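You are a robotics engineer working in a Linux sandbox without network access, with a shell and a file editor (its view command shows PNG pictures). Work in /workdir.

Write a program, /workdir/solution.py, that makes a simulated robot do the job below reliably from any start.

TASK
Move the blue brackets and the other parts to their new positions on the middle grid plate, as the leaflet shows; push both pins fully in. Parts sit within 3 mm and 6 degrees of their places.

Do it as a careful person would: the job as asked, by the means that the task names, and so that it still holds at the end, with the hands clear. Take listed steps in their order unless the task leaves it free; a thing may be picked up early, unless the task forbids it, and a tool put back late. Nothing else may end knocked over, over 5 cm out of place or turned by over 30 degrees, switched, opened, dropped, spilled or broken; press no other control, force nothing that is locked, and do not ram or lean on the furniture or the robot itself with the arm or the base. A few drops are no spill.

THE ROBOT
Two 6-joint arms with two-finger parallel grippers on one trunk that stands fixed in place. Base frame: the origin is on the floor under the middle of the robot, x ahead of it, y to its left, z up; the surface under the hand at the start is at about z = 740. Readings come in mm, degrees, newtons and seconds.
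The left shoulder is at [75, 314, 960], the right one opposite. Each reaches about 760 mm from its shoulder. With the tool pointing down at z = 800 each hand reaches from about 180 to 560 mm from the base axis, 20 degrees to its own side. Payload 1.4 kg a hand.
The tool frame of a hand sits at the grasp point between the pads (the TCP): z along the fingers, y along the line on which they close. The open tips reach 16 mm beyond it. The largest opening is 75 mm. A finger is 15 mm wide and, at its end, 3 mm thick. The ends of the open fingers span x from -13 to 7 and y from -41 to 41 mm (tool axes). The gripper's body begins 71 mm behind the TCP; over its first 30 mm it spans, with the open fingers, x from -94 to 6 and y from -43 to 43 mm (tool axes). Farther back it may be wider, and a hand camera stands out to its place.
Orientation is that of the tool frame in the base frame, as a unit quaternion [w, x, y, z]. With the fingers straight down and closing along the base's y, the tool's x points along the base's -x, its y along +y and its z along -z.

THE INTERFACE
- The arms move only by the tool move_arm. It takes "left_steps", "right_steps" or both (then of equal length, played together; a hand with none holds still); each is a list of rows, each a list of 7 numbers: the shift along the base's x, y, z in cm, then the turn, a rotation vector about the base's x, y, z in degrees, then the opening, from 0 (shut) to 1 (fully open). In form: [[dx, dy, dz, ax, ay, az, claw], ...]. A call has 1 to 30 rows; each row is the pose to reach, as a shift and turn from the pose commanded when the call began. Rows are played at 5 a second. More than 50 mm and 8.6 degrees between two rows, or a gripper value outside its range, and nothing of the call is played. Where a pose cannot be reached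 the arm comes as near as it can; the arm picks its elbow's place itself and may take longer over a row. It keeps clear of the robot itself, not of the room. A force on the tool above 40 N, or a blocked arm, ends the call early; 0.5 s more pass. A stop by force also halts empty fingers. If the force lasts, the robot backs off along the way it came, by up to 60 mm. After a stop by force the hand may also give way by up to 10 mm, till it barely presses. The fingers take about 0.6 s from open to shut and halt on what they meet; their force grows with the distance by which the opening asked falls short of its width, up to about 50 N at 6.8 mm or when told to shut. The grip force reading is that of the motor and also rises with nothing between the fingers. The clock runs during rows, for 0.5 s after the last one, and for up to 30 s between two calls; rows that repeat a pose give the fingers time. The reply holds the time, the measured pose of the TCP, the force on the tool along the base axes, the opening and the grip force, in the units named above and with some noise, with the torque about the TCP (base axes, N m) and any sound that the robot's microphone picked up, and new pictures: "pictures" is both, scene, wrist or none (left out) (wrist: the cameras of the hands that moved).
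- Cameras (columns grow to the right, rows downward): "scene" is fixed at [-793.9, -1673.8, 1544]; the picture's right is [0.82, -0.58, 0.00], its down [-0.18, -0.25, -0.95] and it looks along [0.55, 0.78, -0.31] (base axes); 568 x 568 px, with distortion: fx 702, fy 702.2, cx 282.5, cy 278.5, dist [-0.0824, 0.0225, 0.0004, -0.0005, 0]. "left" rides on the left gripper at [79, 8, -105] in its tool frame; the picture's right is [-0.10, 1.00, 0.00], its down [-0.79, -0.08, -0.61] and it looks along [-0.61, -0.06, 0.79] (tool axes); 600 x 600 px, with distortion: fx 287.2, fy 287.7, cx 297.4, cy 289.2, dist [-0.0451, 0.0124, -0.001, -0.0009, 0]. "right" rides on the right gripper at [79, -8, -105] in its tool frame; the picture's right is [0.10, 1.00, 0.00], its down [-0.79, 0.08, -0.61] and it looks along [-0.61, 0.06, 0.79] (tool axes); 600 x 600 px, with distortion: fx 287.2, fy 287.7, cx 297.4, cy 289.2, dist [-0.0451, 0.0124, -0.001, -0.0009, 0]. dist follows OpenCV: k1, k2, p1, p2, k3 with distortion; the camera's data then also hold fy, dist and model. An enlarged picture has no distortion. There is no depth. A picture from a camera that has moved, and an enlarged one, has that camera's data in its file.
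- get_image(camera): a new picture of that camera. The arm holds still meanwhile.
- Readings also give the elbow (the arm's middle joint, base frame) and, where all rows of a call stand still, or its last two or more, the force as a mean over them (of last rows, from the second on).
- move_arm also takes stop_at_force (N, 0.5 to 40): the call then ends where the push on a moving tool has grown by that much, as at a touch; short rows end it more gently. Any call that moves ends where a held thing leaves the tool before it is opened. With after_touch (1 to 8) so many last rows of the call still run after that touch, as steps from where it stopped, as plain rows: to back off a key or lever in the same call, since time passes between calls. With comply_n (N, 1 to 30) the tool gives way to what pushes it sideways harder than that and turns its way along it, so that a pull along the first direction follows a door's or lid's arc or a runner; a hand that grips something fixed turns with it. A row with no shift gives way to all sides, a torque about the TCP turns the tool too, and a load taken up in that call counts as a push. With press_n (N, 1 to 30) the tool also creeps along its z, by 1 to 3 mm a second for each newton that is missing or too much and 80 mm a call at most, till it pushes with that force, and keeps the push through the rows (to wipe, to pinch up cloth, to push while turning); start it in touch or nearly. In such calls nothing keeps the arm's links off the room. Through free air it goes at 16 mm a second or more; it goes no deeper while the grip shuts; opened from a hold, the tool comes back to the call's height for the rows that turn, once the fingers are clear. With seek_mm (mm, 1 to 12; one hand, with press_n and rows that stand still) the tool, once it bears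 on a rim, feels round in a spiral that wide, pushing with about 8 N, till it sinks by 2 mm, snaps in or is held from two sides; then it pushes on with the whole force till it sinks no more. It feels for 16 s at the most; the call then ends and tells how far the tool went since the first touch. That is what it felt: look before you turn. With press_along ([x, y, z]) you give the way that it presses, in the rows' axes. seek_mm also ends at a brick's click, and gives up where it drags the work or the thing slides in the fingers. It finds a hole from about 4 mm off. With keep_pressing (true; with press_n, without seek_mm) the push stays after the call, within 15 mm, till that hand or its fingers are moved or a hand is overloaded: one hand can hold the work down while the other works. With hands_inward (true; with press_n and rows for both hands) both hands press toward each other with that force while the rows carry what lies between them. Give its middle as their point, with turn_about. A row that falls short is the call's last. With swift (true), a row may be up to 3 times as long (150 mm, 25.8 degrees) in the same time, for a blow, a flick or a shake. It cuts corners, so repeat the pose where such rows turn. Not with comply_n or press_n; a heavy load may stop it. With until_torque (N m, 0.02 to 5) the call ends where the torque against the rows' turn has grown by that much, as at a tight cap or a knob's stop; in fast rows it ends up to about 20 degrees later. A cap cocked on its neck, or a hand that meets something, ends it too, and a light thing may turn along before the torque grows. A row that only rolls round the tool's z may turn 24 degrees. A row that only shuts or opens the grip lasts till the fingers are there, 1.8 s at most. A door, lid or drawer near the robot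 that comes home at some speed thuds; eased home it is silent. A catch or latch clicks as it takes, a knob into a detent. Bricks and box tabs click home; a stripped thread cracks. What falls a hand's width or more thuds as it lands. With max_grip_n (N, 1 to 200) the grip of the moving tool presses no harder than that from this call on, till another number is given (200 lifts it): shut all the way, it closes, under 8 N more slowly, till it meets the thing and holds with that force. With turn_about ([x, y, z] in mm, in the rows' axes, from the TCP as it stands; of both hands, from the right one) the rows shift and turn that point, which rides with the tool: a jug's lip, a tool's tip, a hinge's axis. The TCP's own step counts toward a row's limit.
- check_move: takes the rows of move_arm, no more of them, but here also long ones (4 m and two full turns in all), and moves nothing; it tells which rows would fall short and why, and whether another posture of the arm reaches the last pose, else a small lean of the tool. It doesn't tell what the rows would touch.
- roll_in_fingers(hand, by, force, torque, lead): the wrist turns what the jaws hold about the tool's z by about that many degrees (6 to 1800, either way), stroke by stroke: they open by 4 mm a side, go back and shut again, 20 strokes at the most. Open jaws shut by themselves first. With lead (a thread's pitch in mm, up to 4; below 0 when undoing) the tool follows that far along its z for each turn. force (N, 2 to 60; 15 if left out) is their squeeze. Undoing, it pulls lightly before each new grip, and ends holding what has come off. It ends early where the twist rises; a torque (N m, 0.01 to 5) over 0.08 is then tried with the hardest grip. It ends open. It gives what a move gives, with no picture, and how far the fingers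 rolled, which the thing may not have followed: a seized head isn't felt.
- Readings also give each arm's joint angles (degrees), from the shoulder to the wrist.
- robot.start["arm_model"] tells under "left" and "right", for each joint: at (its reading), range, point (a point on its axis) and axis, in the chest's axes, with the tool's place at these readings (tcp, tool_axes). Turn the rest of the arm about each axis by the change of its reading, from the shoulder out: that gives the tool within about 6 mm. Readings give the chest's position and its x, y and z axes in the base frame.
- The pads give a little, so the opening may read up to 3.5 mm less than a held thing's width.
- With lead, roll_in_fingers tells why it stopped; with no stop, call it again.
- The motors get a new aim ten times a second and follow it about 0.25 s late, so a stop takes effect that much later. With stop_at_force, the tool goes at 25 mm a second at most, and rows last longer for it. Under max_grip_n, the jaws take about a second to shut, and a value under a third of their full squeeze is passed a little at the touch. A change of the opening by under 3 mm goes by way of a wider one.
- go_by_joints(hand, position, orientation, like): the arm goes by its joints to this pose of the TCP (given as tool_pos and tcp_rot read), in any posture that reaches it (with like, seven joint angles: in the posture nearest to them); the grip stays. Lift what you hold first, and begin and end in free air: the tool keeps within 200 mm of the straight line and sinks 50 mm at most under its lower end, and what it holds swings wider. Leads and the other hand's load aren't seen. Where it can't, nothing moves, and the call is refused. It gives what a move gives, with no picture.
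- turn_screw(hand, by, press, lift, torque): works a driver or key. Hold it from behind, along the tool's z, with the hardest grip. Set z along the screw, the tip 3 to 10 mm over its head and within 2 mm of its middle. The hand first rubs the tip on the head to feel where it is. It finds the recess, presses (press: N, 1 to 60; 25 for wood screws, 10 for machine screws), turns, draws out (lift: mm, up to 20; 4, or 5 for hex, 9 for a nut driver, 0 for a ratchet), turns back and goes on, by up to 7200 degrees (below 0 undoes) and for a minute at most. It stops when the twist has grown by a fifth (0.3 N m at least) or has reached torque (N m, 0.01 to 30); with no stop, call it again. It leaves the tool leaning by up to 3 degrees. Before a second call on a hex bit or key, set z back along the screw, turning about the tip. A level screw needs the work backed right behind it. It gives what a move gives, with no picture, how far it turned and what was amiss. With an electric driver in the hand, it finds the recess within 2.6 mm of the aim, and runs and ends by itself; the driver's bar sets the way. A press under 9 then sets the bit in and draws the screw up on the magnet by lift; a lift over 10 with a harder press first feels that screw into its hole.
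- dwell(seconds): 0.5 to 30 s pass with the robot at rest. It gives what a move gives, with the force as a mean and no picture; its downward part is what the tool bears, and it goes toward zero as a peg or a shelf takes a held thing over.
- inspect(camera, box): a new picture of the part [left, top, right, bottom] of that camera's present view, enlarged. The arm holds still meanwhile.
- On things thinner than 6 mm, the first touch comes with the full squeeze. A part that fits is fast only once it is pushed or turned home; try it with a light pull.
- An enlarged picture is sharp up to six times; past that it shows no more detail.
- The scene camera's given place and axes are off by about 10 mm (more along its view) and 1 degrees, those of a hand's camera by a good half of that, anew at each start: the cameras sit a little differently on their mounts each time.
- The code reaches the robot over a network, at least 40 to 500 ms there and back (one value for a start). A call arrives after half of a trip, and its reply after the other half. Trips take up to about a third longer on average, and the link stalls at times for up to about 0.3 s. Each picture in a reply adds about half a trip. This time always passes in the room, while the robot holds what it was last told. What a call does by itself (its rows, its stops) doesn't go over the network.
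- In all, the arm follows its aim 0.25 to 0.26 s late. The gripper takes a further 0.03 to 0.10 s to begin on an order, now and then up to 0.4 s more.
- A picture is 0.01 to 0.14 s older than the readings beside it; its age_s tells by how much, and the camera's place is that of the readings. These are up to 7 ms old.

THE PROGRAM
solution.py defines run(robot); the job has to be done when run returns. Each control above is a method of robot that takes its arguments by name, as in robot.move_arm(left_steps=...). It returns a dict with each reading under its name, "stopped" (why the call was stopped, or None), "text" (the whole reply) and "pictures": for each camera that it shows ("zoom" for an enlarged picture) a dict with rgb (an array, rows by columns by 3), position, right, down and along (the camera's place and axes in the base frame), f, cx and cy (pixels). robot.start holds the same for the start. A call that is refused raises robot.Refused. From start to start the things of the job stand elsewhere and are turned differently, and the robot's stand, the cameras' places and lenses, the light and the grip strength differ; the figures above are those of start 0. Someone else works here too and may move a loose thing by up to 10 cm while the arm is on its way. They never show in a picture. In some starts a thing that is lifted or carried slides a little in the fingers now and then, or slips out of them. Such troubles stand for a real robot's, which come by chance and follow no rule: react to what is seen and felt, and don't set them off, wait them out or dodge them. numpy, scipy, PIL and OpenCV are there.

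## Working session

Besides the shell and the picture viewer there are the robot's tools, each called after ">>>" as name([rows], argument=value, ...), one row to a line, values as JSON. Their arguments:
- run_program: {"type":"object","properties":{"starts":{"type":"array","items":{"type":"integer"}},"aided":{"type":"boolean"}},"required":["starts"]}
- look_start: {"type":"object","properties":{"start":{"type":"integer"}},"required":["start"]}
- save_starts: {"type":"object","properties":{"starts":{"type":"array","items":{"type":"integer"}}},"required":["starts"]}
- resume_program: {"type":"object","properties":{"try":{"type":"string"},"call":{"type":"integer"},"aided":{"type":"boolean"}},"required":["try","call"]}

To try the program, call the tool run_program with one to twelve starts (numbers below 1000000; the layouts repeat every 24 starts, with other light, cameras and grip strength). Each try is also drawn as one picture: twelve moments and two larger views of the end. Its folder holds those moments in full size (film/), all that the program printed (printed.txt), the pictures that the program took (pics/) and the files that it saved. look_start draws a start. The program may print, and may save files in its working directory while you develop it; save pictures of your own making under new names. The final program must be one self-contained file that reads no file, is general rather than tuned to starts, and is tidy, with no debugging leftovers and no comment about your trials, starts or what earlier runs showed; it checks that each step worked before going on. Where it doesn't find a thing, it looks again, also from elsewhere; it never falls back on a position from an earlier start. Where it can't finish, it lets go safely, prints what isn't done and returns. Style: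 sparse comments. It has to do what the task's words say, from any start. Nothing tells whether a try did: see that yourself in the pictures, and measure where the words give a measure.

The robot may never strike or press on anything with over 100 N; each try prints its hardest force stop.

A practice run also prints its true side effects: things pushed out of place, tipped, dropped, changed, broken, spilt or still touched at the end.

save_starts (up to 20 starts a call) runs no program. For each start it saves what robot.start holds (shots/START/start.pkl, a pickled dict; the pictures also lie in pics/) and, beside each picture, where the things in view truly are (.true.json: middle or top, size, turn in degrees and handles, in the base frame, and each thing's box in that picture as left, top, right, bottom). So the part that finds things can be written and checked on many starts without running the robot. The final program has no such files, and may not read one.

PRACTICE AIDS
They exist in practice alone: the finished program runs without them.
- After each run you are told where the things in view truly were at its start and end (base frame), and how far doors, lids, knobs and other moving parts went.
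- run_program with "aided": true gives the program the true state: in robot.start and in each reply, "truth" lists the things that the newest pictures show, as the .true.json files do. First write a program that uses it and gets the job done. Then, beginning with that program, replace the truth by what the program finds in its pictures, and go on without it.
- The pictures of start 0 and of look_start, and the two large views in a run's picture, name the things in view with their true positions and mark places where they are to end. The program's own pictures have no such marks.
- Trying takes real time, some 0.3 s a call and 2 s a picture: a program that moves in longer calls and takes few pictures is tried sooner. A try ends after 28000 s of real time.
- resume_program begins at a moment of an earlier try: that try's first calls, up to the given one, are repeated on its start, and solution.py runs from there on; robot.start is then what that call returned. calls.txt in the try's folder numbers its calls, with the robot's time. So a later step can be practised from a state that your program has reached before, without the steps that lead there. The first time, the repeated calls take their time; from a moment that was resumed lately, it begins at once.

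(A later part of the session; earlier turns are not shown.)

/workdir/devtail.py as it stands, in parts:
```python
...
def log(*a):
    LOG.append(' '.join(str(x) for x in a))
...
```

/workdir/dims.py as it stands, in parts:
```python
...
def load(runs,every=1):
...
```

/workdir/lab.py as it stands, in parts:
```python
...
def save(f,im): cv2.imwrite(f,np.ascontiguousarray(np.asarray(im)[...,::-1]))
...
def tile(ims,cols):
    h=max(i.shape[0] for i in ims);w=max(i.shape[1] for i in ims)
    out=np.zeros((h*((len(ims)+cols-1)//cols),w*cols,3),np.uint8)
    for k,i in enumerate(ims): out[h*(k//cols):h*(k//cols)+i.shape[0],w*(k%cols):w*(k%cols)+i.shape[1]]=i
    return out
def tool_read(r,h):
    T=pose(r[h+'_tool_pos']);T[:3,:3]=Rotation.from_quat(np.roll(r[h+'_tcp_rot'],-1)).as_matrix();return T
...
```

```bash
cd /workdir && cat build.py devtail.py exp1.py lab.py t9.py t16.py
```

```text
import glob,sys,re
src=''.join(open(f).read() for f in sorted(glob.glob('/workdir/src/[a-z]_*.py')))
if len(sys.argv)>1:
    out=src+open('/workdir/devtail.py').read()+open(sys.argv[1]).read()
else:
    out=''.join(l for l in src.splitlines(True) if not l.rstrip().endswith('#dev')).rstrip()+'\n'
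open('/workdir/solution.py','w').write(out)
compile(out,'solution.py','exec');print(len(out.splitlines()),'lines')
import pickle, time
np.set_printoptions(precision=1, suppress=True, linewidth=170)
LOG = []
SHOTS = []
def log(*a):
    LOG.append(' '.join(str(x) for x in a))
def shot(job, arm, view):
    im = (255 * (view.rgb / 255) ** .7).astype(np.uint8)
    im = cv2.resize(im, None, fx=1.5, fy=1.5, interpolation=cv2.INTER_CUBIC)
    o = Outline(view, job.plates + job.parts, [job.hand(arm)] + job.fixtures, np.zeros(3), 5)
    if len(o.uv):
        off, w = o.measure(view, 2.5)
        for p, f, ww in zip(o.uv, off, w):
            q = (p + .5) * 1.5 - .5
            cv2.circle(im, (int(q[0] * 16), int(q[1] * 16)), 10, (0, 255, 0) if ww > 0 and abs(f) < .8 else (255, 0, 255), -1, cv2.LINE_AA, 4)
    im = np.ascontiguousarray(im[::-1, ::-1, ::-1])
    SHOTS.append(1)
    cv2.putText(im, str(len(SHOTS)), (160, 230), 0, 1, (255, 255, 255), 2)
    cv2.imwrite(f's{len(SHOTS):03d}.jpg', im, [1, 88])
    LOG.append(f'   [shot {len(SHOTS)}]')
class Spy:
    def __init__(s, robot):
        s.robot, s.start, s.Refused, s.calls = robot, robot.start, robot.Refused, []
    def __getattr__(s, name):
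        def call(**kw):
            r = getattr(s.robot, name)(**kw)
            s.calls.append((name, kw, {k: v for k, v in r.items() if k != 'pictures'}, list(r.get('pictures', {}))))
            if r.get('stopped') or 'heard' in r['text'] or 'sound' in r['text']:
                LOG.append(f'   !! call {len(s.calls)} ' + str(r.get('stopped'))[:150] + ' | ' + ' '.join(l for l in r['text'].split('\n') if 'heard' in l or 'sound' in l))
            return r
        return call
def finish(spy):
    open('log.txt', 'w').write('\n'.join(LOG) + '\n')
    pickle.dump(spy.calls, open('calls.pkl', 'wb'))
def run(robot):
    robot = Spy(robot)
    try:
        J = Hands(robot); Y = (0, 0, 90)
        for a in J.arms: log('cal', J.calibrate(a, View(robot.start['pictures'][a.hand])))
        tr = {t['name']: t for t in robot.start['truth']['things']} if isinstance(robot.start['truth'], dict) else {t['name']: t for t in robot.start['truth']}
        J.plates = [Thing('mid', plate_model(4, 6), pose((520, 40, 760))), Thing('rp', plate_model(4, 3), pose((560, -215, 760))), Thing('lp', plate_model(4, 3), pose((560, 295, 760)))]
        c = tr['pin cradle']; C = pose((*c['centre'][:2], 740), (0, 0, c['yaw'] + 90)); J.fixtures = [Thing('cradle', cradle_model(), C, 1)]
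        P = {n: Part(n, k, T, k not in (LINK, STRIP, PIN)) for n, k, T in [('b1', BRACKET, pose((485, 270, 760), Y)), ('b2', BRACKET, pose((610, 345, 760))), ('b3', BRACKET, pose((510, -165, 760))), ('red', RISER, pose((635, -240, 760), Y)), ('yel', RISER, pose((610, 245, 760))), ('p1', PILLAR, pose((485, -265, 760))), ('p2', PILLAR, pose((535, -265, 760))),
          ('link', LINK, pose((*tr['drilled link']['centre'][:2], 740), (0, 0, tr['drilled link']['yaw']))), ('strip', STRIP, pose((*tr['test strip']['centre'][:2], 752), (0, 0, tr['test strip']['yaw']))),
          *[(f'pin{k}', PIN, C @ pose((-1, k * 24, 24), (0, -17, 0)) @ pose((-11, 0, 0))) for k in (-1, 1)]]}
        J.parts = list(P.values())
        for a, s in zip(J.arms[::-1], (-1, 1)):
            for p, yaw, lean in (((470, 260, 900), 0, 10), ((480, 130, 900), -25, 15)):
                J.look(a, J.travel(a, pose(np.array(p) * (1, s, 1)) @ tool_turn(yaw * s, lean)))
        goals = [('yel', pose((545, -10, 760), Y)), ('red', pose((545, 140, 760), Y)), ('b1', pose((545, -10, 780), Y)), ('b2', pose((545, 140, 780), Y)), ('link', pose((545, 65, 790), Y)), ('pin-1', pose((531, -10, 803))), ('pin1', pose((531, 140, 803))), ('b3', pose((470, -85, 760))), ('p2', pose((445, 115, 760))), ('p1', pose((445, 15, 760))), ('strip', pose((445, 65, 778.2), Y))]
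        for n, g in goals:
            p = P[n]; obs = J.things(p); st = []
            if p.kind in (RISER, BRACKET): st = [pose((x, y, 760), Y) for x in (445, 495) for y in (-60, -10, 40, 90)]
            if p.kind is LINK: st = [pose((470, y, 760), Y) for y in (0, 40)]
            st = [T for T in st if min(o.depth(apply(T, p.kind.points)).min() for o in obs if isinstance(o, Part)) > 5]
            try:
                for _ in range(2):
                    (cost, arm, G, src), to = Planner(J.arms, p, obs).route(g, st)
                    log(n, arm.hand, round(cost, 1), 'lean', round(np.degrees(np.arctan2(G[0, 2], -G[2, 2]))), 'tilt', round(np.degrees(np.arcsin(G[1, 2]))), to[:3, 3], 'call', len(robot.calls))
                    J.pick(arm, p, G, src); J.place(arm, to)
                    if to is g: break
            except Trouble as e: log('TROUBLE', e); print(e)
        J.travel(arm, arm.home, picture=False)
    finally:
        finish(robot)
import glob,pickle,time,json
exec(''.join(open(f).read() for f in sorted(glob.glob('/workdir/src/[a-y]_*.py'))))
def save(f,im): cv2.imwrite(f,np.ascontiguousarray(np.asarray(im)[...,::-1]))
def draw(view,things,others=(),k=1,step=3,rot=True,gamma=.7,crop=None):
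    im=(255*(view.rgb/255)**gamma).astype(np.uint8)
    im=cv2.resize(im,None,fx=k,fy=k,interpolation=cv2.INTER_CUBIC)
    o=Outline(view,things,others,np.zeros(3),step)
    if len(o.uv):
        off,w=o.measure(view,2.5)
        for p,f,ww in zip(o.uv,off,w):
            c=(0,255,0) if ww>0 and abs(f)<.8 else (255,0,255)
            q=(p+.5)*k-.5
            cv2.circle(im,(int(q[0]*16),int(q[1]*16)),10,c,-1,cv2.LINE_AA,4)
    if crop is not None:
        c=(view.project(np.array(crop[0],float))*k).astype(int);h=crop[1]//2
        im=cv2.copyMakeBorder(im,h,h,h,h,cv2.BORDER_CONSTANT);c=np.clip(c,0,im.shape[0]-2*h)
        im=im[c[1]:c[1]+2*h,c[0]:c[0]+2*h]
    return im[::-1,::-1] if rot else im
def tile(ims,cols):
    h=max(i.shape[0] for i in ims);w=max(i.shape[1] for i in ims)
    out=np.zeros((h*((len(ims)+cols-1)//cols),w*cols,3),np.uint8)
    for k,i in enumerate(ims): out[h*(k//cols):h*(k//cols)+i.shape[0],w*(k%cols):w*(k%cols)+i.shape[1]]=i
    return out
def tool_read(r,h):
    T=pose(r[h+'_tool_pos']);T[:3,:3]=Rotation.from_quat(np.roll(r[h+'_tcp_rot'],-1)).as_matrix();return T
np.set_printoptions(precision=2,suppress=True,linewidth=170)
exec(open('lab.py').read())
def rough_hand(T,w):
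    prof=np.array([(7,16,3),(-5,16,3),(7,-11.5,8.3),(-30,-11.5,8.3),(7,-56,26),(-53,-34,16),(-75,-47,22),(-97,-56,26)])
    S=[Solid(np.array([(x,s*(w/2+t*k),z) for x,z,t in prof for k in(0,1)]),False) for s in(-1,1)]
    S.append(Solid(box((-97,12),(-70,70),(-130,-54)),False))
    return Thing('hand',S,T,3)
def world():
    Y=(0,0,90)
    return [Thing('mid',plate_model(4,6),pose((520,40,760))),Thing('rp',plate_model(4,3),pose((560,-215,760))),Thing('lp',plate_model(4,3),pose((560,295,760))),
     Thing('b1',bracket_model(),pose((485,270,760),Y)),Thing('b2',bracket_model(),pose((610,345,760))),Thing('b3',bracket_model(),pose((510,-165,760))),
     Thing('red',riser_model(),pose((635,-240,760),Y)),Thing('yel',riser_model(),pose((610,245,760))),
     Thing('p1',pillar_model(),pose((485,-265,760))),Thing('p2',pillar_model(),pose((535,-265,760)))]
if __name__=='__main__':
    W=world();ims=[]
    for tag,r in pickle.load(open('runs/006_start0/log.pkl','rb')):
        for h,c in r['pictures'].items():
            if h=='zoom':continue
            v=View(c);T=tool_read(r,h);t=time.time()
            hand=rough_hand(T,75)
            f=Fit(v,W,[hand],T[:3,3],spread([7,7,7,2.2,2.2,2.2]),step=7)
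            v.T=inv(f.move)@v.T
            print(tag,f.count,round(f.support,2),f.nudge,np.sqrt(np.diag(f.cov)),round(time.time()-t,2))
            ims.append(draw(v,W,[hand.at(inv(f.move)@T)],step=5))
    save('pics/a.png',tile(ims[:6],3))
exec(open('lab.py').read())
class R: pass
def lean_of(G): return round(float(np.degrees(np.arctan2(G[0,2],-G[2,2])))),round(float(np.degrees(np.arcsin(G[1,2])))),apply(G,(-1.5,0,10)).round()
import sys
Y=(0,0,90);M=pose((520,40,760))
for s in map(int,sys.argv[1:]):
    r=R();r.start=pickle.load(open(f'shots/{s}/start.pkl','rb'));A=[Arm(r,h) for h in('left','right')]
    tr={}
    for f in glob.glob(f'shots/{s}/pics/*.true.json'):
        for t in json.load(open(f))['things']: tr.setdefault(t['name'],{})[tuple(t['centre'])]=t
    one=lambda n:list(tr[n].values())[0]
    fixed=[Thing('mid',plate_model(4,6),M),Thing('rp',plate_model(4,3),pose((560,-215,760))),Thing('lp',plate_model(4,3),pose((560,295,760)))]
    c=one('pin cradle');C=pose((*c['centre'][:2],740),(0,0,c['yaw']+90));fixed.append(Thing('cradle',cradle_model(),C))
    P={n:Part(n,k,T,True) for n,k,T in[('b1',BRACKET,pose((485,270,760),Y)),('b2',BRACKET,pose((610,345,760))),('b3',BRACKET,pose((510,-165,760))),('red',RISER,pose((635,-240,760),Y)),('yel',RISER,pose((610,245,760))),('p1',PILLAR,pose((485,-265,760))),('p2',PILLAR,pose((535,-265,760))),
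      ('link',LINK,pose((*one('drilled link')['centre'][:2],740),(0,0,one('drilled link')['yaw']))),('strip',STRIP,pose((*one('test strip')['centre'][:2],752),(0,0,one('test strip')['yaw']))),
      *[(f'pin{k}',PIN,C@pose((-1,k*24,24),(0,-17,0))@pose((-11,0,0))) for k in(-1,1)]]}
    goals=[('yel',pose((545,-10,760),Y)),('red',pose((545,140,760),Y)),('b1',pose((545,-10,780),Y)),('b2',pose((545,140,780),Y)),('link',pose((545,65,790),Y)),('pin-1',pose((531,-10,803))),('pin1',pose((531,140,803))),('b3',pose((470,-85,760))),('p2',pose((445,115,760))),('p1',pose((445,15,760))),('strip',pose((445,65,778),Y))]
    for n,g in goals:
        p=P[n]
        if s!=int(sys.argv[1]) and p.kind not in(LINK,STRIP,PIN): p.put(g,True);continue
        obs=fixed+[x for x in P.values() if x is not p]
        st=[]
        if p.kind in(RISER,BRACKET): st=[pose((x,y,760),Y) for x in(445,495) for y in(-60,-10,40,90)]+[pose((470,y,760)) for y in(-85,-35,15,65)]
        if p.kind is LINK: st=[pose((470,y,760),Y) for y in(0,40)]
        st=[T for T in st if min(o.depth(apply(T,p.kind.points)).min() for o in obs if isinstance(o,Part))>5]
        while True:
            t=time.time();res=Planner(A,p,obs).route(g,st)
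            if res is None: print(s,n,'NO PLAN',p.T[:3,3]);break
            (cost,arm,G,src),to=res
            print(s,n,arm.hand,round(cost,1),lean_of(G),'->',to[:3,3],to[:2,0],'bend',round(arm.chain.solve(src@G)[2]-13.8),round(time.time()-t,1))
            p.put(to,True)
            if to is g:break
        p.put(g,True)
```

```bash
cd /workdir && ls runs runs/011_start0 | head -120 && ls start0/pics && ls shots/0/pics && cat shots/0/pics/000_scene.true.json | head -c 3000
```

```text
runs:
002_start1
004_start0
005_start0
006_start0
007_start2
008_start1
008_start10
008_start11
008_start12
008_start2
008_start3
008_start4
008_start5
008_start6
008_start7
008_start8
008_start9
009_start10
009_start3
010_start3
011_start0

runs/011_start0:
calls.pkl
calls.txt
film
film.png
log.txt
pics
printed.txt
s001.jpg
s002.jpg
s003.jpg
s004.jpg
s005.jpg
s006.jpg
s007.jpg
s008.jpg
s009.jpg
s010.jpg
s011.jpg
s012.jpg
s013.jpg
s014.jpg
s015.jpg
s016.jpg
s017.jpg
s018.jpg
s019.jpg
s020.jpg
s021.jpg
s022.jpg
s023.jpg
s024.jpg
s025.jpg
s026.jpg
s027.jpg
s028.jpg
s029.jpg
s030.jpg
s031.jpg
s032.jpg
s033.jpg
s034.jpg
s035.jpg
s036.jpg
s037.jpg
s038.jpg
s039.jpg
s040.jpg
s041.jpg
s042.jpg
s043.jpg
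s044.jpg
s045.jpg
s046.jpg
s047.jpg
s048.jpg
s049.jpg
s050.jpg
s051.jpg
s052.jpg
s053.jpg
s054.jpg
s055.jpg
s056.jpg
s057.jpg
s058.jpg
s059.jpg
s060.jpg
s061.jpg
s062.jpg
s063.jpg
s064.jpg
s065.jpg
s066.jpg
s067.jpg
s068.jpg
s069.jpg
s070.jpg
s071.jpg
s072.jpg
s073.jpg
s074.jpg
solution.py
000_left.json
000_left.png
000_right.json
000_right.png
000_scene.json
000_scene.png
000_left.json
000_left.png
000_left.true.json
000_right.json
000_right.png
000_right.true.json
000_scene.json
000_scene.png
000_scene.true.json
{"time_s": 0.0, "things": [{"name": "fork bracket", "centre": [485.0, 270.0, 774.0], "size": [70.0, 28.0, 47.0], "yaw": -90.0, "tilt": 0, "foot_top_z": [750.0, 797.0]}, {"name": "fork bracket", "centre": [510.0, -165.0, 774.0], "size": [70.0, 28.0, 47.0], "yaw": 0.0, "tilt": 0, "foot_top_z": [750.0, 797.0], "box": [323, 305, 345, 322]}, {"name": "fork bracket", "centre": [610.0, 345.0, 774.0], "size": [70.0, 28.0, 47.0], "yaw": 0.0, "tilt": 0, "foot_top_z": [750.0, 797.0], "box": [256, 261, 274, 274]}, {"name": "riser", "centre": [635.0, -240.0, 765.0], "size": [74.0, 28.0, 30.0], "yaw": -90.0, "tilt": 0, "foot_top_z": [750.0, 780.0], "box": [370, 305, 393, 320]}, {"name": "riser", "centre": [610.0, 245.0, 765.0], "size": [74.0, 28.0, 30.0], "yaw": 0.0, "tilt": 0, "foot_top_z": [750.0, 780.0], "box": [270, 270, 291, 281]}, {"name": "rest pillar", "centre": [485.0, -265.0, 768.0], "size": [20.0, 20.0, 37.0], "yaw": -90.0, "tilt": 0, "foot_top_z": [750.0, 787.0], "box": [346, 321, 354, 331]}, {"name": "rest pillar", "centre": [535.0, -265.0, 768.0], "size": [20.0, 20.0, 37.0], "yaw": -90.0, "tilt": 0, "foot_top_z": [750.0, 787.0], "box": [360, 317, 366, 327]}, {"name": "test strip", "centre": [664.0, 437.0, 755.0], "size": [130.0, 50.0, 6.0], "yaw": 19.0, "tilt":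 0, "foot_top_z": [752.0, 758.0], "box": [256, 259, 277, 270]}, {"name": "drilled link", "centre": [491.0, -387.0, 753.0], "size": [180.0, 12.0, 26.0], "yaw": -26.0, "tilt": 0, "foot_top_z": [740.0, 766.0], "box": [350, 337, 412, 352]}, {"name": "clevis pin", "centre": [490.0, 468.0, 764.0], "size": [16.0, 16.0, 54.0], "yaw": -102.0, "tilt": 107, "foot_top_z": [748.0, 779.0], "box": [212, 266, 225, 273]}, {"name": "clevis pin", "centre": [480.0, 421.0, 764.0], "size": [16.0, 16.0, 54.0], "yaw": -102.0, "tilt": 107, "foot_top_z": [748.0, 779.0], "box": [216, 269, 230, 278]}, {"name": "pin cradle", "centre": [486.0, 444.0, 751.0], "size": [90.0, 56.0, 23.0], "yaw": -102.0, "tilt": 0, "foot_top_z": [740.0, 763.0], "box": [211, 268, 230, 281]}]}
```

View /workdir/start0/pics/000_scene.png

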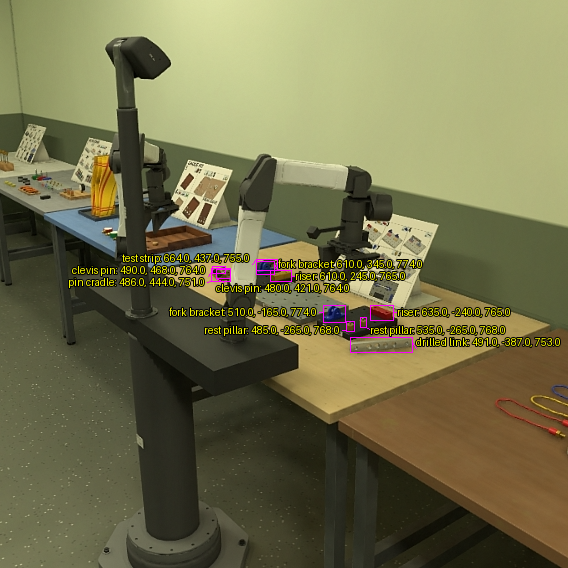

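```bash
cd /workdir && cat > t17.py <<'E'
exec(open('lab.py').read())
ims=[]
for s in (1,2):
    L=pickle.load(open(f'runs/008_start{s}/log.pkl','rb'))
    print([ (t,list(r['pictures'])) for t,r in L])
    st=pickle.load(open(f'shots/{s}/start.pkl','rb'))
    for h in ('left','right'): ims.append(np.asarray(st['pictures'][h]['rgb'])[::-1,::-1])
    for t,r in L:
        for h,c in r['pictures'].items():
            if h in('left','right'):
                ims.append(np.asarray(c['rgb'])[::-1,::-1]); print(t,h,tool_read(r,h)[:3,3],tool_read(r,h)[:3,2])
print(len(ims))
save('pics/a.png',cv2.resize(tile(ims[:6],3),None,fx=.9,fy=.9,interpolation=cv2.INTER_AREA))
E
python3 t17.py
```

```text
[('', []), ('', []), ('', []), ('leaf', []), ('zleaf', ['zoom']), ('', []), ('mid', ['right']), ('r', ['right']), ('l', ['left'])]
mid right [477.8 -60.  941.6] [ 0.22  0.13 -0.97]
r right [ 489.9 -331.   930.3] [ 0.09  0.01 -1.  ]
l left [518.1 421.1 931.1] [ 0.25  0.   -0.97]
[('', []), ('', []), ('', []), ('leaf', []), ('zleaf', ['zoom']), ('', []), ('mid', ['right']), ('r', ['right']), ('l', ['left'])]
mid right [481.8 -60.3 942.9] [ 0.23  0.13 -0.96]
r right [ 489.2 -330.9  929.7] [ 0.09  0.   -1.  ]
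l left [519.7 421.  932.5] [ 0.26  0.   -0.97]
10
```

View /workdir/pics/a.png

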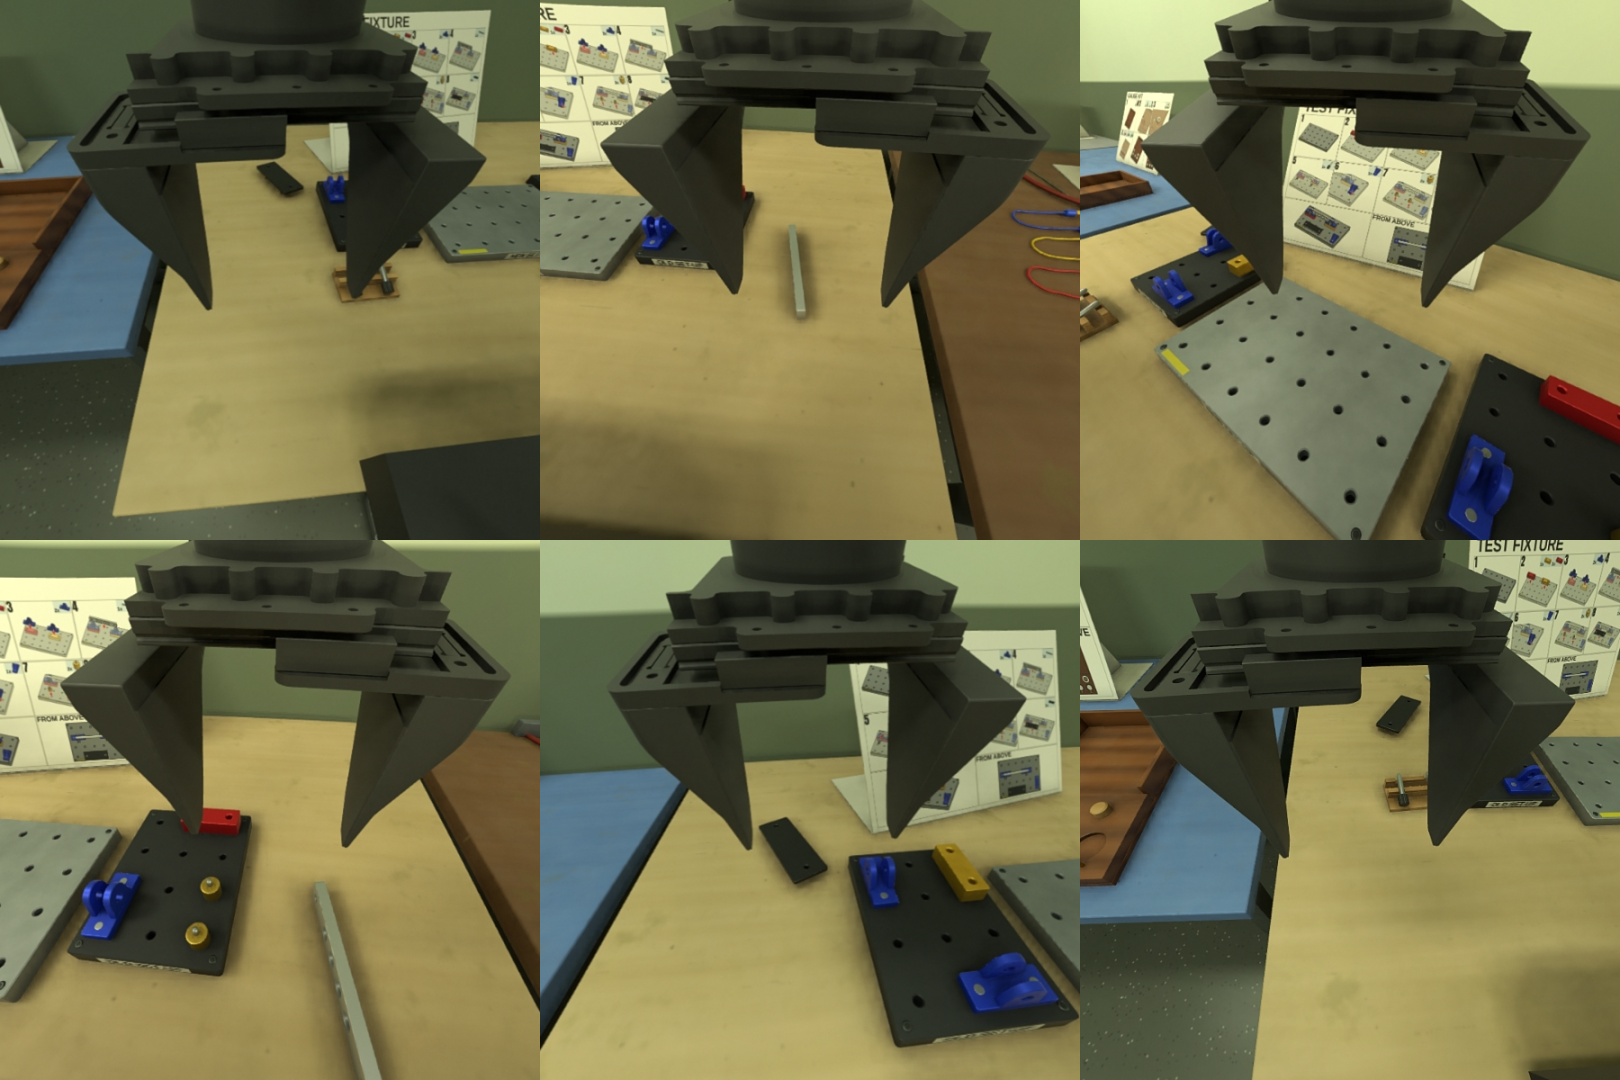

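```bash
cd /workdir && cat runs/011_start0/log.txt | head -150
```

```text
cal True
cal True
   look right 368 0.93 1 [-3.1 -2.7 -0.5  0.2  4.9  1. ]
   look right 598 0.96 1 [-0.3 -1.9  0.1 -0.3  0.1  0. ]
   look left 435 0.97 1 [-2.3  0.6  2.8 -2.9 -0.7  1.3]
   look left 551 0.95 1 [-1.5 -1.2 -1.4  0.3  0.  -0.2]
yel left 2.5 lean 45 tilt 0 [545. -10. 760.] call 5
   look left 378 0.97 1 [-1.9 -0.2 -0.1 -0.2  0.  -0.1]
   [shot 1]
   at grasp [ 0.4  0.7  0.6  0.1 -0.2  0.2] [-3.2 -0.1  1.8]
   look left 234 0.97 1 [ 0.  -0.3  0.  -0.1 -0.  -0.1]
   shut [ 1.3  0.1  0.9 -0.1 -0.3  0.1] [-2.6  0.2  0.8] 27.8
   held yel 89 1.0 [-0.4 -0.1  0.2 -0.1  0.   0. ] w 27.8 F [-2.6  0.2  0.8]
   [shot 2]
   lifted [-1.9  0.5 14.9 -0.   0.8  0.2] [ 0.   0.6 -2.8] 27.8 None
   look left 293 0.97 1 [ 2.8  4.3 -1.5  0.5 -0.1  0.1]
   held yel 105 0.96 [ 0.1 -0.1  0.2  0.3 -0.   0.1] w 27.8 F [-0.4  0.2  0.3]
   [shot 3]
   off [ 2.7  9.3 21.3  1.5  0.2  0.5] None lag [ 1.1 -3.3  0.6]
   look left 280 0.94 1 [-0.1  0.5 -0.2  0.1  0.   0.1]
   held yel 105 0.98 [-0.1  0.  -0.  -0.2 -0.   0.1] w 27.8 F [ 2.4 -0.3 -1.1]
   [shot 4]
   off [ 0.1  0.9 11.9  0.2 -0.3 -0.1] None lag [ 0.9 -3.9  1.7]
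   look left 288 0.97 1 [ 0.2  0.6  0.3 -0.  -0.   0. ]
   held yel 95 0.99 [-0.1  0.   0.  -0.1 -0.1 -0.1] w 27.8 F [1.3 1.2 1.4]
   [shot 5]
   off [-0.  -0.6  7.7  0.1 -0.1  0.2] None lag [ 1.1 -2.9  0.4]
   look left 259 0.97 1 [ 1.3  1.4  0.6 -0.  -0.1  0.2]
   held yel 90 1.0 [ 0.3  0.1 -0.2  0.1 -0.1 -0.1] w 27.8 F [1.7 0.8 4.7]
   [shot 6]
   off [ 0.  -0.4  0.4 -0.5  0.4  0.1] None lag [ 1.3 -2.7 -2.2]
   look left 302 0.98 1 [-0.1  0.4 -0.8  0.   0.1  0.1]
   left at 1.0 [ 0.1 -1.1 -0.3 -0.5 -0.2 -0.1]
   [shot 7]
red right 9.5 lean 41 tilt -11 [545. 140. 760.] call 16
   look right 342 0.91 1 [-0.2  0.2 -3.   0.   0.7  0.1]
   [shot 8]
   at grasp [ 0.4  1.7 -0.2  0.5 -0.2  0.4] [ 5.2 -0.8  1.5]
   look right 236 0.8 1 [ 1.3 -1.2  2.2  0.  -0.2 -0.2]
   shut [-2.2  1.2  3.6  0.8  0.6  0.1] [ 1.3 -1.3  6.2] 28.2
   held red 93 0.98 [-1.7  3.  -0.8  4.8 -0.2 -4.1] w 28.2 F [ 1.3 -1.3  6.2]
   [shot 9]
   lifted [-2.  -1.8  9.4 -0.3  0.6 -0.2] [ 2.1  1.1 -8.3] 27.6 None
   look right 312 0.91 12 [-2.7 -6.9 -0.3 -0.6 -0.2 -0.1]
   held red 105 0.96 [ 0.6  0.5  0.7  2.2 -0.4 -1.8] w 27.4 F [-6.7 -4.1 -0.7]
   [shot 10]
   off [-0.7 -8.5 22.7 -0.3 -3.2  0.3] None lag [-1.   1.  -0.4]
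   !! call 27 stopped in row 5 (right hand): the force on the tool passed its limit at 40 N (the readings are from after the stop); the commanded pose is now the me | 
   look right 322 0.89 12 [ -5.9 -10.6 -12.2  -0.9   1.2  -0.2]
   held red 107 0.94 [-0.3  0.3 -0.5  2.9  2.7 -1.5] w 27.4 F [ 1.6  0.4 -5. ]
   [shot 11]
   off [-0.1 -0.7 24.8  1.3 -5.5 -0. ] stopped in row 5 (right hand): the force on the tool passed its limit at 40 N (the readings are from after the stop); the commanded pose is now the measured one lag [0. 0. 0.]
   !! call 28 stopped in row 5 (right hand): the force on the tool passed its limit at 40 N (the readings are from after the stop); the commanded pose is now the me | 
   look right 333 0.68 1 [-0.9 -1.2 -1.9 -0.3  0.4 -0. ]
   held red 111 0.96 [-1.1 -0.  -1.5  0.5  5.4 -0.6] w 27.8 F [-5.3 -3.7 -0.8]
   [shot 12]
   off [ 1.2 11.2 22.3  1.3 -5.3  1.8] stopped in row 5 (right hand): the force on the tool passed its limit at 40 N (the readings are from after the stop); the commanded pose is now the measured one lag [0. 0. 0.]
   !! call 29 stopped in row 3 (right hand): the force on the tool changed by as much as was asked; the commanded pose now lies on the row's line, as far along as t | 
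   look right 387 0.96 12 [ 4.1 -2.4 10.5  0.7 -1.4 -0.1]
   held red 108 0.97 [-0.1  0.3 -0.1 -0.6 -0.  -0.7] w 27.8 F [-2.8 -2.4 -1.5]
   [shot 13]
   off [-5.7  4.1 10.4  0.6 -3.6  2.6] stopped in row 3 (right hand): the force on the tool changed by as much as was asked; the commanded pose now lies on the row's line, as far along as the tool got lag [0. 0. 0.]
   !! call 30 stopped in row 3 (right hand): the force on the tool passed its limit at 40 N (the readings are from after the stop); the commanded pose is now the me | 
   look right 339 0.96 12 [-3.7 -5.7 -7.5 -1.8  0.9 -0.4]
   held red 105 0.99 [-3.1 -0.3 -2.6  0.8  3.6 -0.7] w 27.8 F [ 3.5  2.6 -3.9]
   [shot 14]
   off [-5.9  8.1 12.5  0.1 -3.2  2.7] stopped in row 3 (right hand): the force on the tool passed its limit at 40 N (the readings are from after the stop); the commanded pose is now the measured one lag [0. 0. 0.]
   !! call 31 stopped in row 4 (right hand): the force on the tool passed its limit at 40 N (the readings are from after the stop); the commanded pose is now the me | 
   look right 340 0.71 1 [ 1.4  2.   3.6  0.6 -0.7  0.2]
   held red 105 0.95 [-0.2  0.1 -0.3 -0.  -0.4  0.2] w 27.8 F [ 4.5  3.  -2.4]
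   [shot 15]
   off [-0.1  5.3 15.   1.1 -1.3  0.5] stopped in row 4 (right hand): the force on the tool passed its limit at 40 N (the readings are from after the stop); the commanded pose is now the measured one lag [0. 0. 0.]
   !! call 32 stopped in row 5 (right hand): the force on the tool passed its limit at 40 N (the readings are from after the stop); the commanded pose is now the me | 
   look right 352 0.91 1 [ 1.6 -0.2  2.1  0.4 -0.3  0.1]
   held red 75 0.97 [-0.7  0.  -0.3 -0.  -0.2  0. ] w 27.8 F [ 5.5  3.2 -3.7]
   [shot 16]
   off [ 0.8  1.8  9.1  0.8 -0.9 -0. ] stopped in row 5 (right hand): the force on the tool passed its limit at 40 N (the readings are from after the stop); the commanded pose is now the measured one lag [0. 0. 0.]
   !! call 33 stopped in row 4 (right hand): the force on the tool passed its limit at 40 N (the readings are from after the stop); the commanded pose is now the me | 
   look right 337 0.76 1 [-0.8 -1.5 -2.9 -0.4  0.3 -0.1]
   held red 86 0.97 [ 0.3 -0.   0.1 -0.   0.7  0. ] w 27.8 F [5.1 3.3 0.3]
   [shot 17]
   off [ 3.   3.9 11.4  0.5 -1.3  0. ] stopped in row 4 (right hand): the force on the tool passed its limit at 40 N (the readings are from after the stop); the commanded pose is now the measured one lag [0. 0. 0.]
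   look right 394 0.96 12 [ 0.3 -3.2  2.2  0.1 -0.3  0.1]
   held red 105 0.85 [ 0.3 -0.2 -0.4 -0.  -0.7  0.4] w 27.8 F [ 3.9  2.9 -2.2]
   [shot 18]
   off [ 1.8 -2.5 21.   1.  -0.5 -0.3] None lag [-1.6  0.3 -0.8]
   !! call 35 stopped in row 3 (right hand): the force on the tool passed its limit at 40 N (the readings are from after the stop); the commanded pose is now the me | 
   look right 371 0.7 1 [ 1.3 -1.3 -1.8 -0.2 -0.1 -0.2]
   held red 103 0.74 [-0.6 -0.1 -0.1  0.9  0.1 -0.1] w 27.8 F [ 3.4  1.2 -3.6]
   [shot 19]
   off [-3.8 -2.2 11.   1.   0.5 -0.3] stopped in row 3 (right hand): the force on the tool passed its limit at 40 N (the readings are from after the stop); the commanded pose is now the measured one lag [0. 0. 0.]
   !! call 36 stopped in row 4 (right hand): the force on the tool passed its limit at 48 N (the readings are from after the stop); the commanded pose is now the me | 
   look right 371 0.75 1 [ 0.6 -2.  -1.4 -0.2  0.2 -0.2]
   held red 110 0.99 [-0.3  0.4  1.  -0.3  0.4  0.1] w 27.8 F [ 5.6  3.3 -1.7]
   [shot 20]
   off [ 4.7  2.5 17.6  1.6 -1.4 -0.6] stopped in row 4 (right hand): the force on the tool passed its limit at 48 N (the readings are from after the stop); the commanded pose is now the measured one lag [0. 0. 0.]
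   !! call 37 stopped in row 6 (right hand): the force on the tool passed its limit at 40 N (the readings are from after the stop); the commanded pose is now the me | 
   look right 349 0.73 1 [-0.8 -0.7 -1.6 -0.2  0.2  0. ]
   held red 85 0.98 [ 0.3 -0.  -0.3 -0.1  0.4 -0.5] w 27.8 F [-1.9 -1.  -4. ]
   [shot 21]
   off [ 9.   2.  16.   0.7 -3.  -0.4] stopped in row 6 (right hand): the force on the tool passed its limit at 40 N (the readings are from after the stop); the commanded pose is now the measured one lag [0. 0. 0.]
   look right 368 0.7 1 [-0.4 -1.3 -1.7 -0.3  0.2 -0.1]
   held red 85 0.98 [-0.1  0.1  0.2 -0.4  0.1  0. ] w 27.8 F [-21.1 -14.3  -1.1]
   [shot 22]
   off [ 0.3 -1.  17.5 -0.2 -0.5  0. ] None lag [-0.7  0.7 -1.3]
   !! call 40 stopped in row 6 (right hand): the force on the tool passed its limit at 40 N (the readings are from after the stop); the commanded pose is now the me | 
   look right 413 0.92 12 [-1.4 -5.5 -3.  -0.3  0.1 -0.1]
   left at 0.67 [ 1.4 -4.  12.1  4.1  0.3 -5.5]
   [shot 23]
b1 left 2.4 lean 45 tilt 0 [545. -10. 780.] call 40
   look left 408 0.87 1 [ 2.  -1.2  1.3 -0.5 -0.4  0.3]
   [shot 24]
   at grasp [ 0.7 -0.3  0.4 -0.2 -0.4  0. ] [0.1 0.5 1. ]
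   look left 279 0.84 1 [ 0.2 -0.6 -0.2 -0.  -0.  -0. ]
   shut [ 0.2 -0.7 -1.1  0.1 -0.2 -0.1] [2.8 0.7 1.5] 27.6
   held b1 149 0.99 [-0.1  0.   0.   0.1 -0.1 -0. ] w 27.6 F [2.8 0.7 1.5]
   [shot 25]
   lifted [ 0.7 -0.6 15.4  0.2 -0.2 -0.2] [ 2.2  1.2 -2.3] 27.6 None
   look left 350 0.96 1 [-1.4 -0.1 -1.2  0.4  0.1 -0. ]
   held b1 171 0.95 [ 0.2  0.1 -0.5  0.   0.2 -0.1] w 27.6 F [ 1.  -0.8 -0.5]
   [shot 26]
   off [-0.2  3.1 22.9  0.5  0.1 -0.1] None lag [-0.3 -0.8  0.3]
   look left 354 0.96 1 [0.3 0.8 0.1 0.1 0.  0.1]
   held b1 171 0.95 [-0.  -0.   0.1  0.1  0.1  0.1] w 27.6 F [-0.4  0.8  0.2]
   [shot 27]
   off [ 0.9  2.  13.2  0.3  0.   0.3] None lag [-0.8 -1.9  0.3]
   look left 340 0.97 1 [ 0.   0.4 -0.1 -0.   0.  -0. ]
   held b1 159 0.95 [-0.   0.   0.1  0.2  0.1 -0.1] w 27.6 F [-1.5  0.6  1. ]
   [shot 28]
   off [0.2 0.4 7.1 0.2 0.5 0.1] None lag [-1.  -1.8 -1. ]
   look left 336 0.96 1 [ 0.9  1.1  0.9  0.  -0.   0.2]
   held b1 150 0.9 [ 0.  -0.  -0.1 -0.3  0.3 -0.1] w 27.6 F [ 4.4 -0.3  6.7]
   [shot 29]
   off [ 0.2 -0.2  0.1 -0.3 -0.   0.4] None lag [-0.9 -1.2 -3.6]
   look left 325 0.95 1 [-0.7  0.1 -1.3  0.1  0.1 -0. ]
   left at 0.98 [ 0.2 -0.9 -0.2 -0.2  0.3  0.4]
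   [shot 30]
b2 left 0.9 lean 25 tilt 0 [545. 140. 780.] call 53
   look left 258 0.98 1 [ 1.7 -1.6  2.4 -0.3 -0.4 -0.1]
   [shot 31]
   at grasp [0.6 1.3 0.2 0.1 0.1 0.1] [ 3.2 -0.1  0.1]
   look left 248 0.87 1 [ 0.2 -1.   0.1 -0.1 -0.  -0.1]
   shut [1.4 0.2 1.2 0.  0.2 0. ] [-4.9 -0.4  0.9] 27.9
   held b2 205 0.99 [-0.6  0.2 -1.2  0.2  0.3 -0.3] w 27.9 F [-4.9 -0.4  0.9]
   [shot 32]
   lifted [ 0.  -0.8 16.5 -0.   0.3  0. ] [ 5.1  0.6 -2.5] 27.9 None
   look left 332 0.86 1 [ 0.  -0.1  0.3  0.1 -0.   0.1]
   held b2 213 1.0 [ 0.  -0.1  0.   0.  -0.3  0.1] w 27.9 F [0.5 0.1 0.1]
   [shot 33]
   off [-0.4  2.8 24.5 -0.1 -0.2  0.4] None lag [ 0.5 -0.7 -1.2]
```

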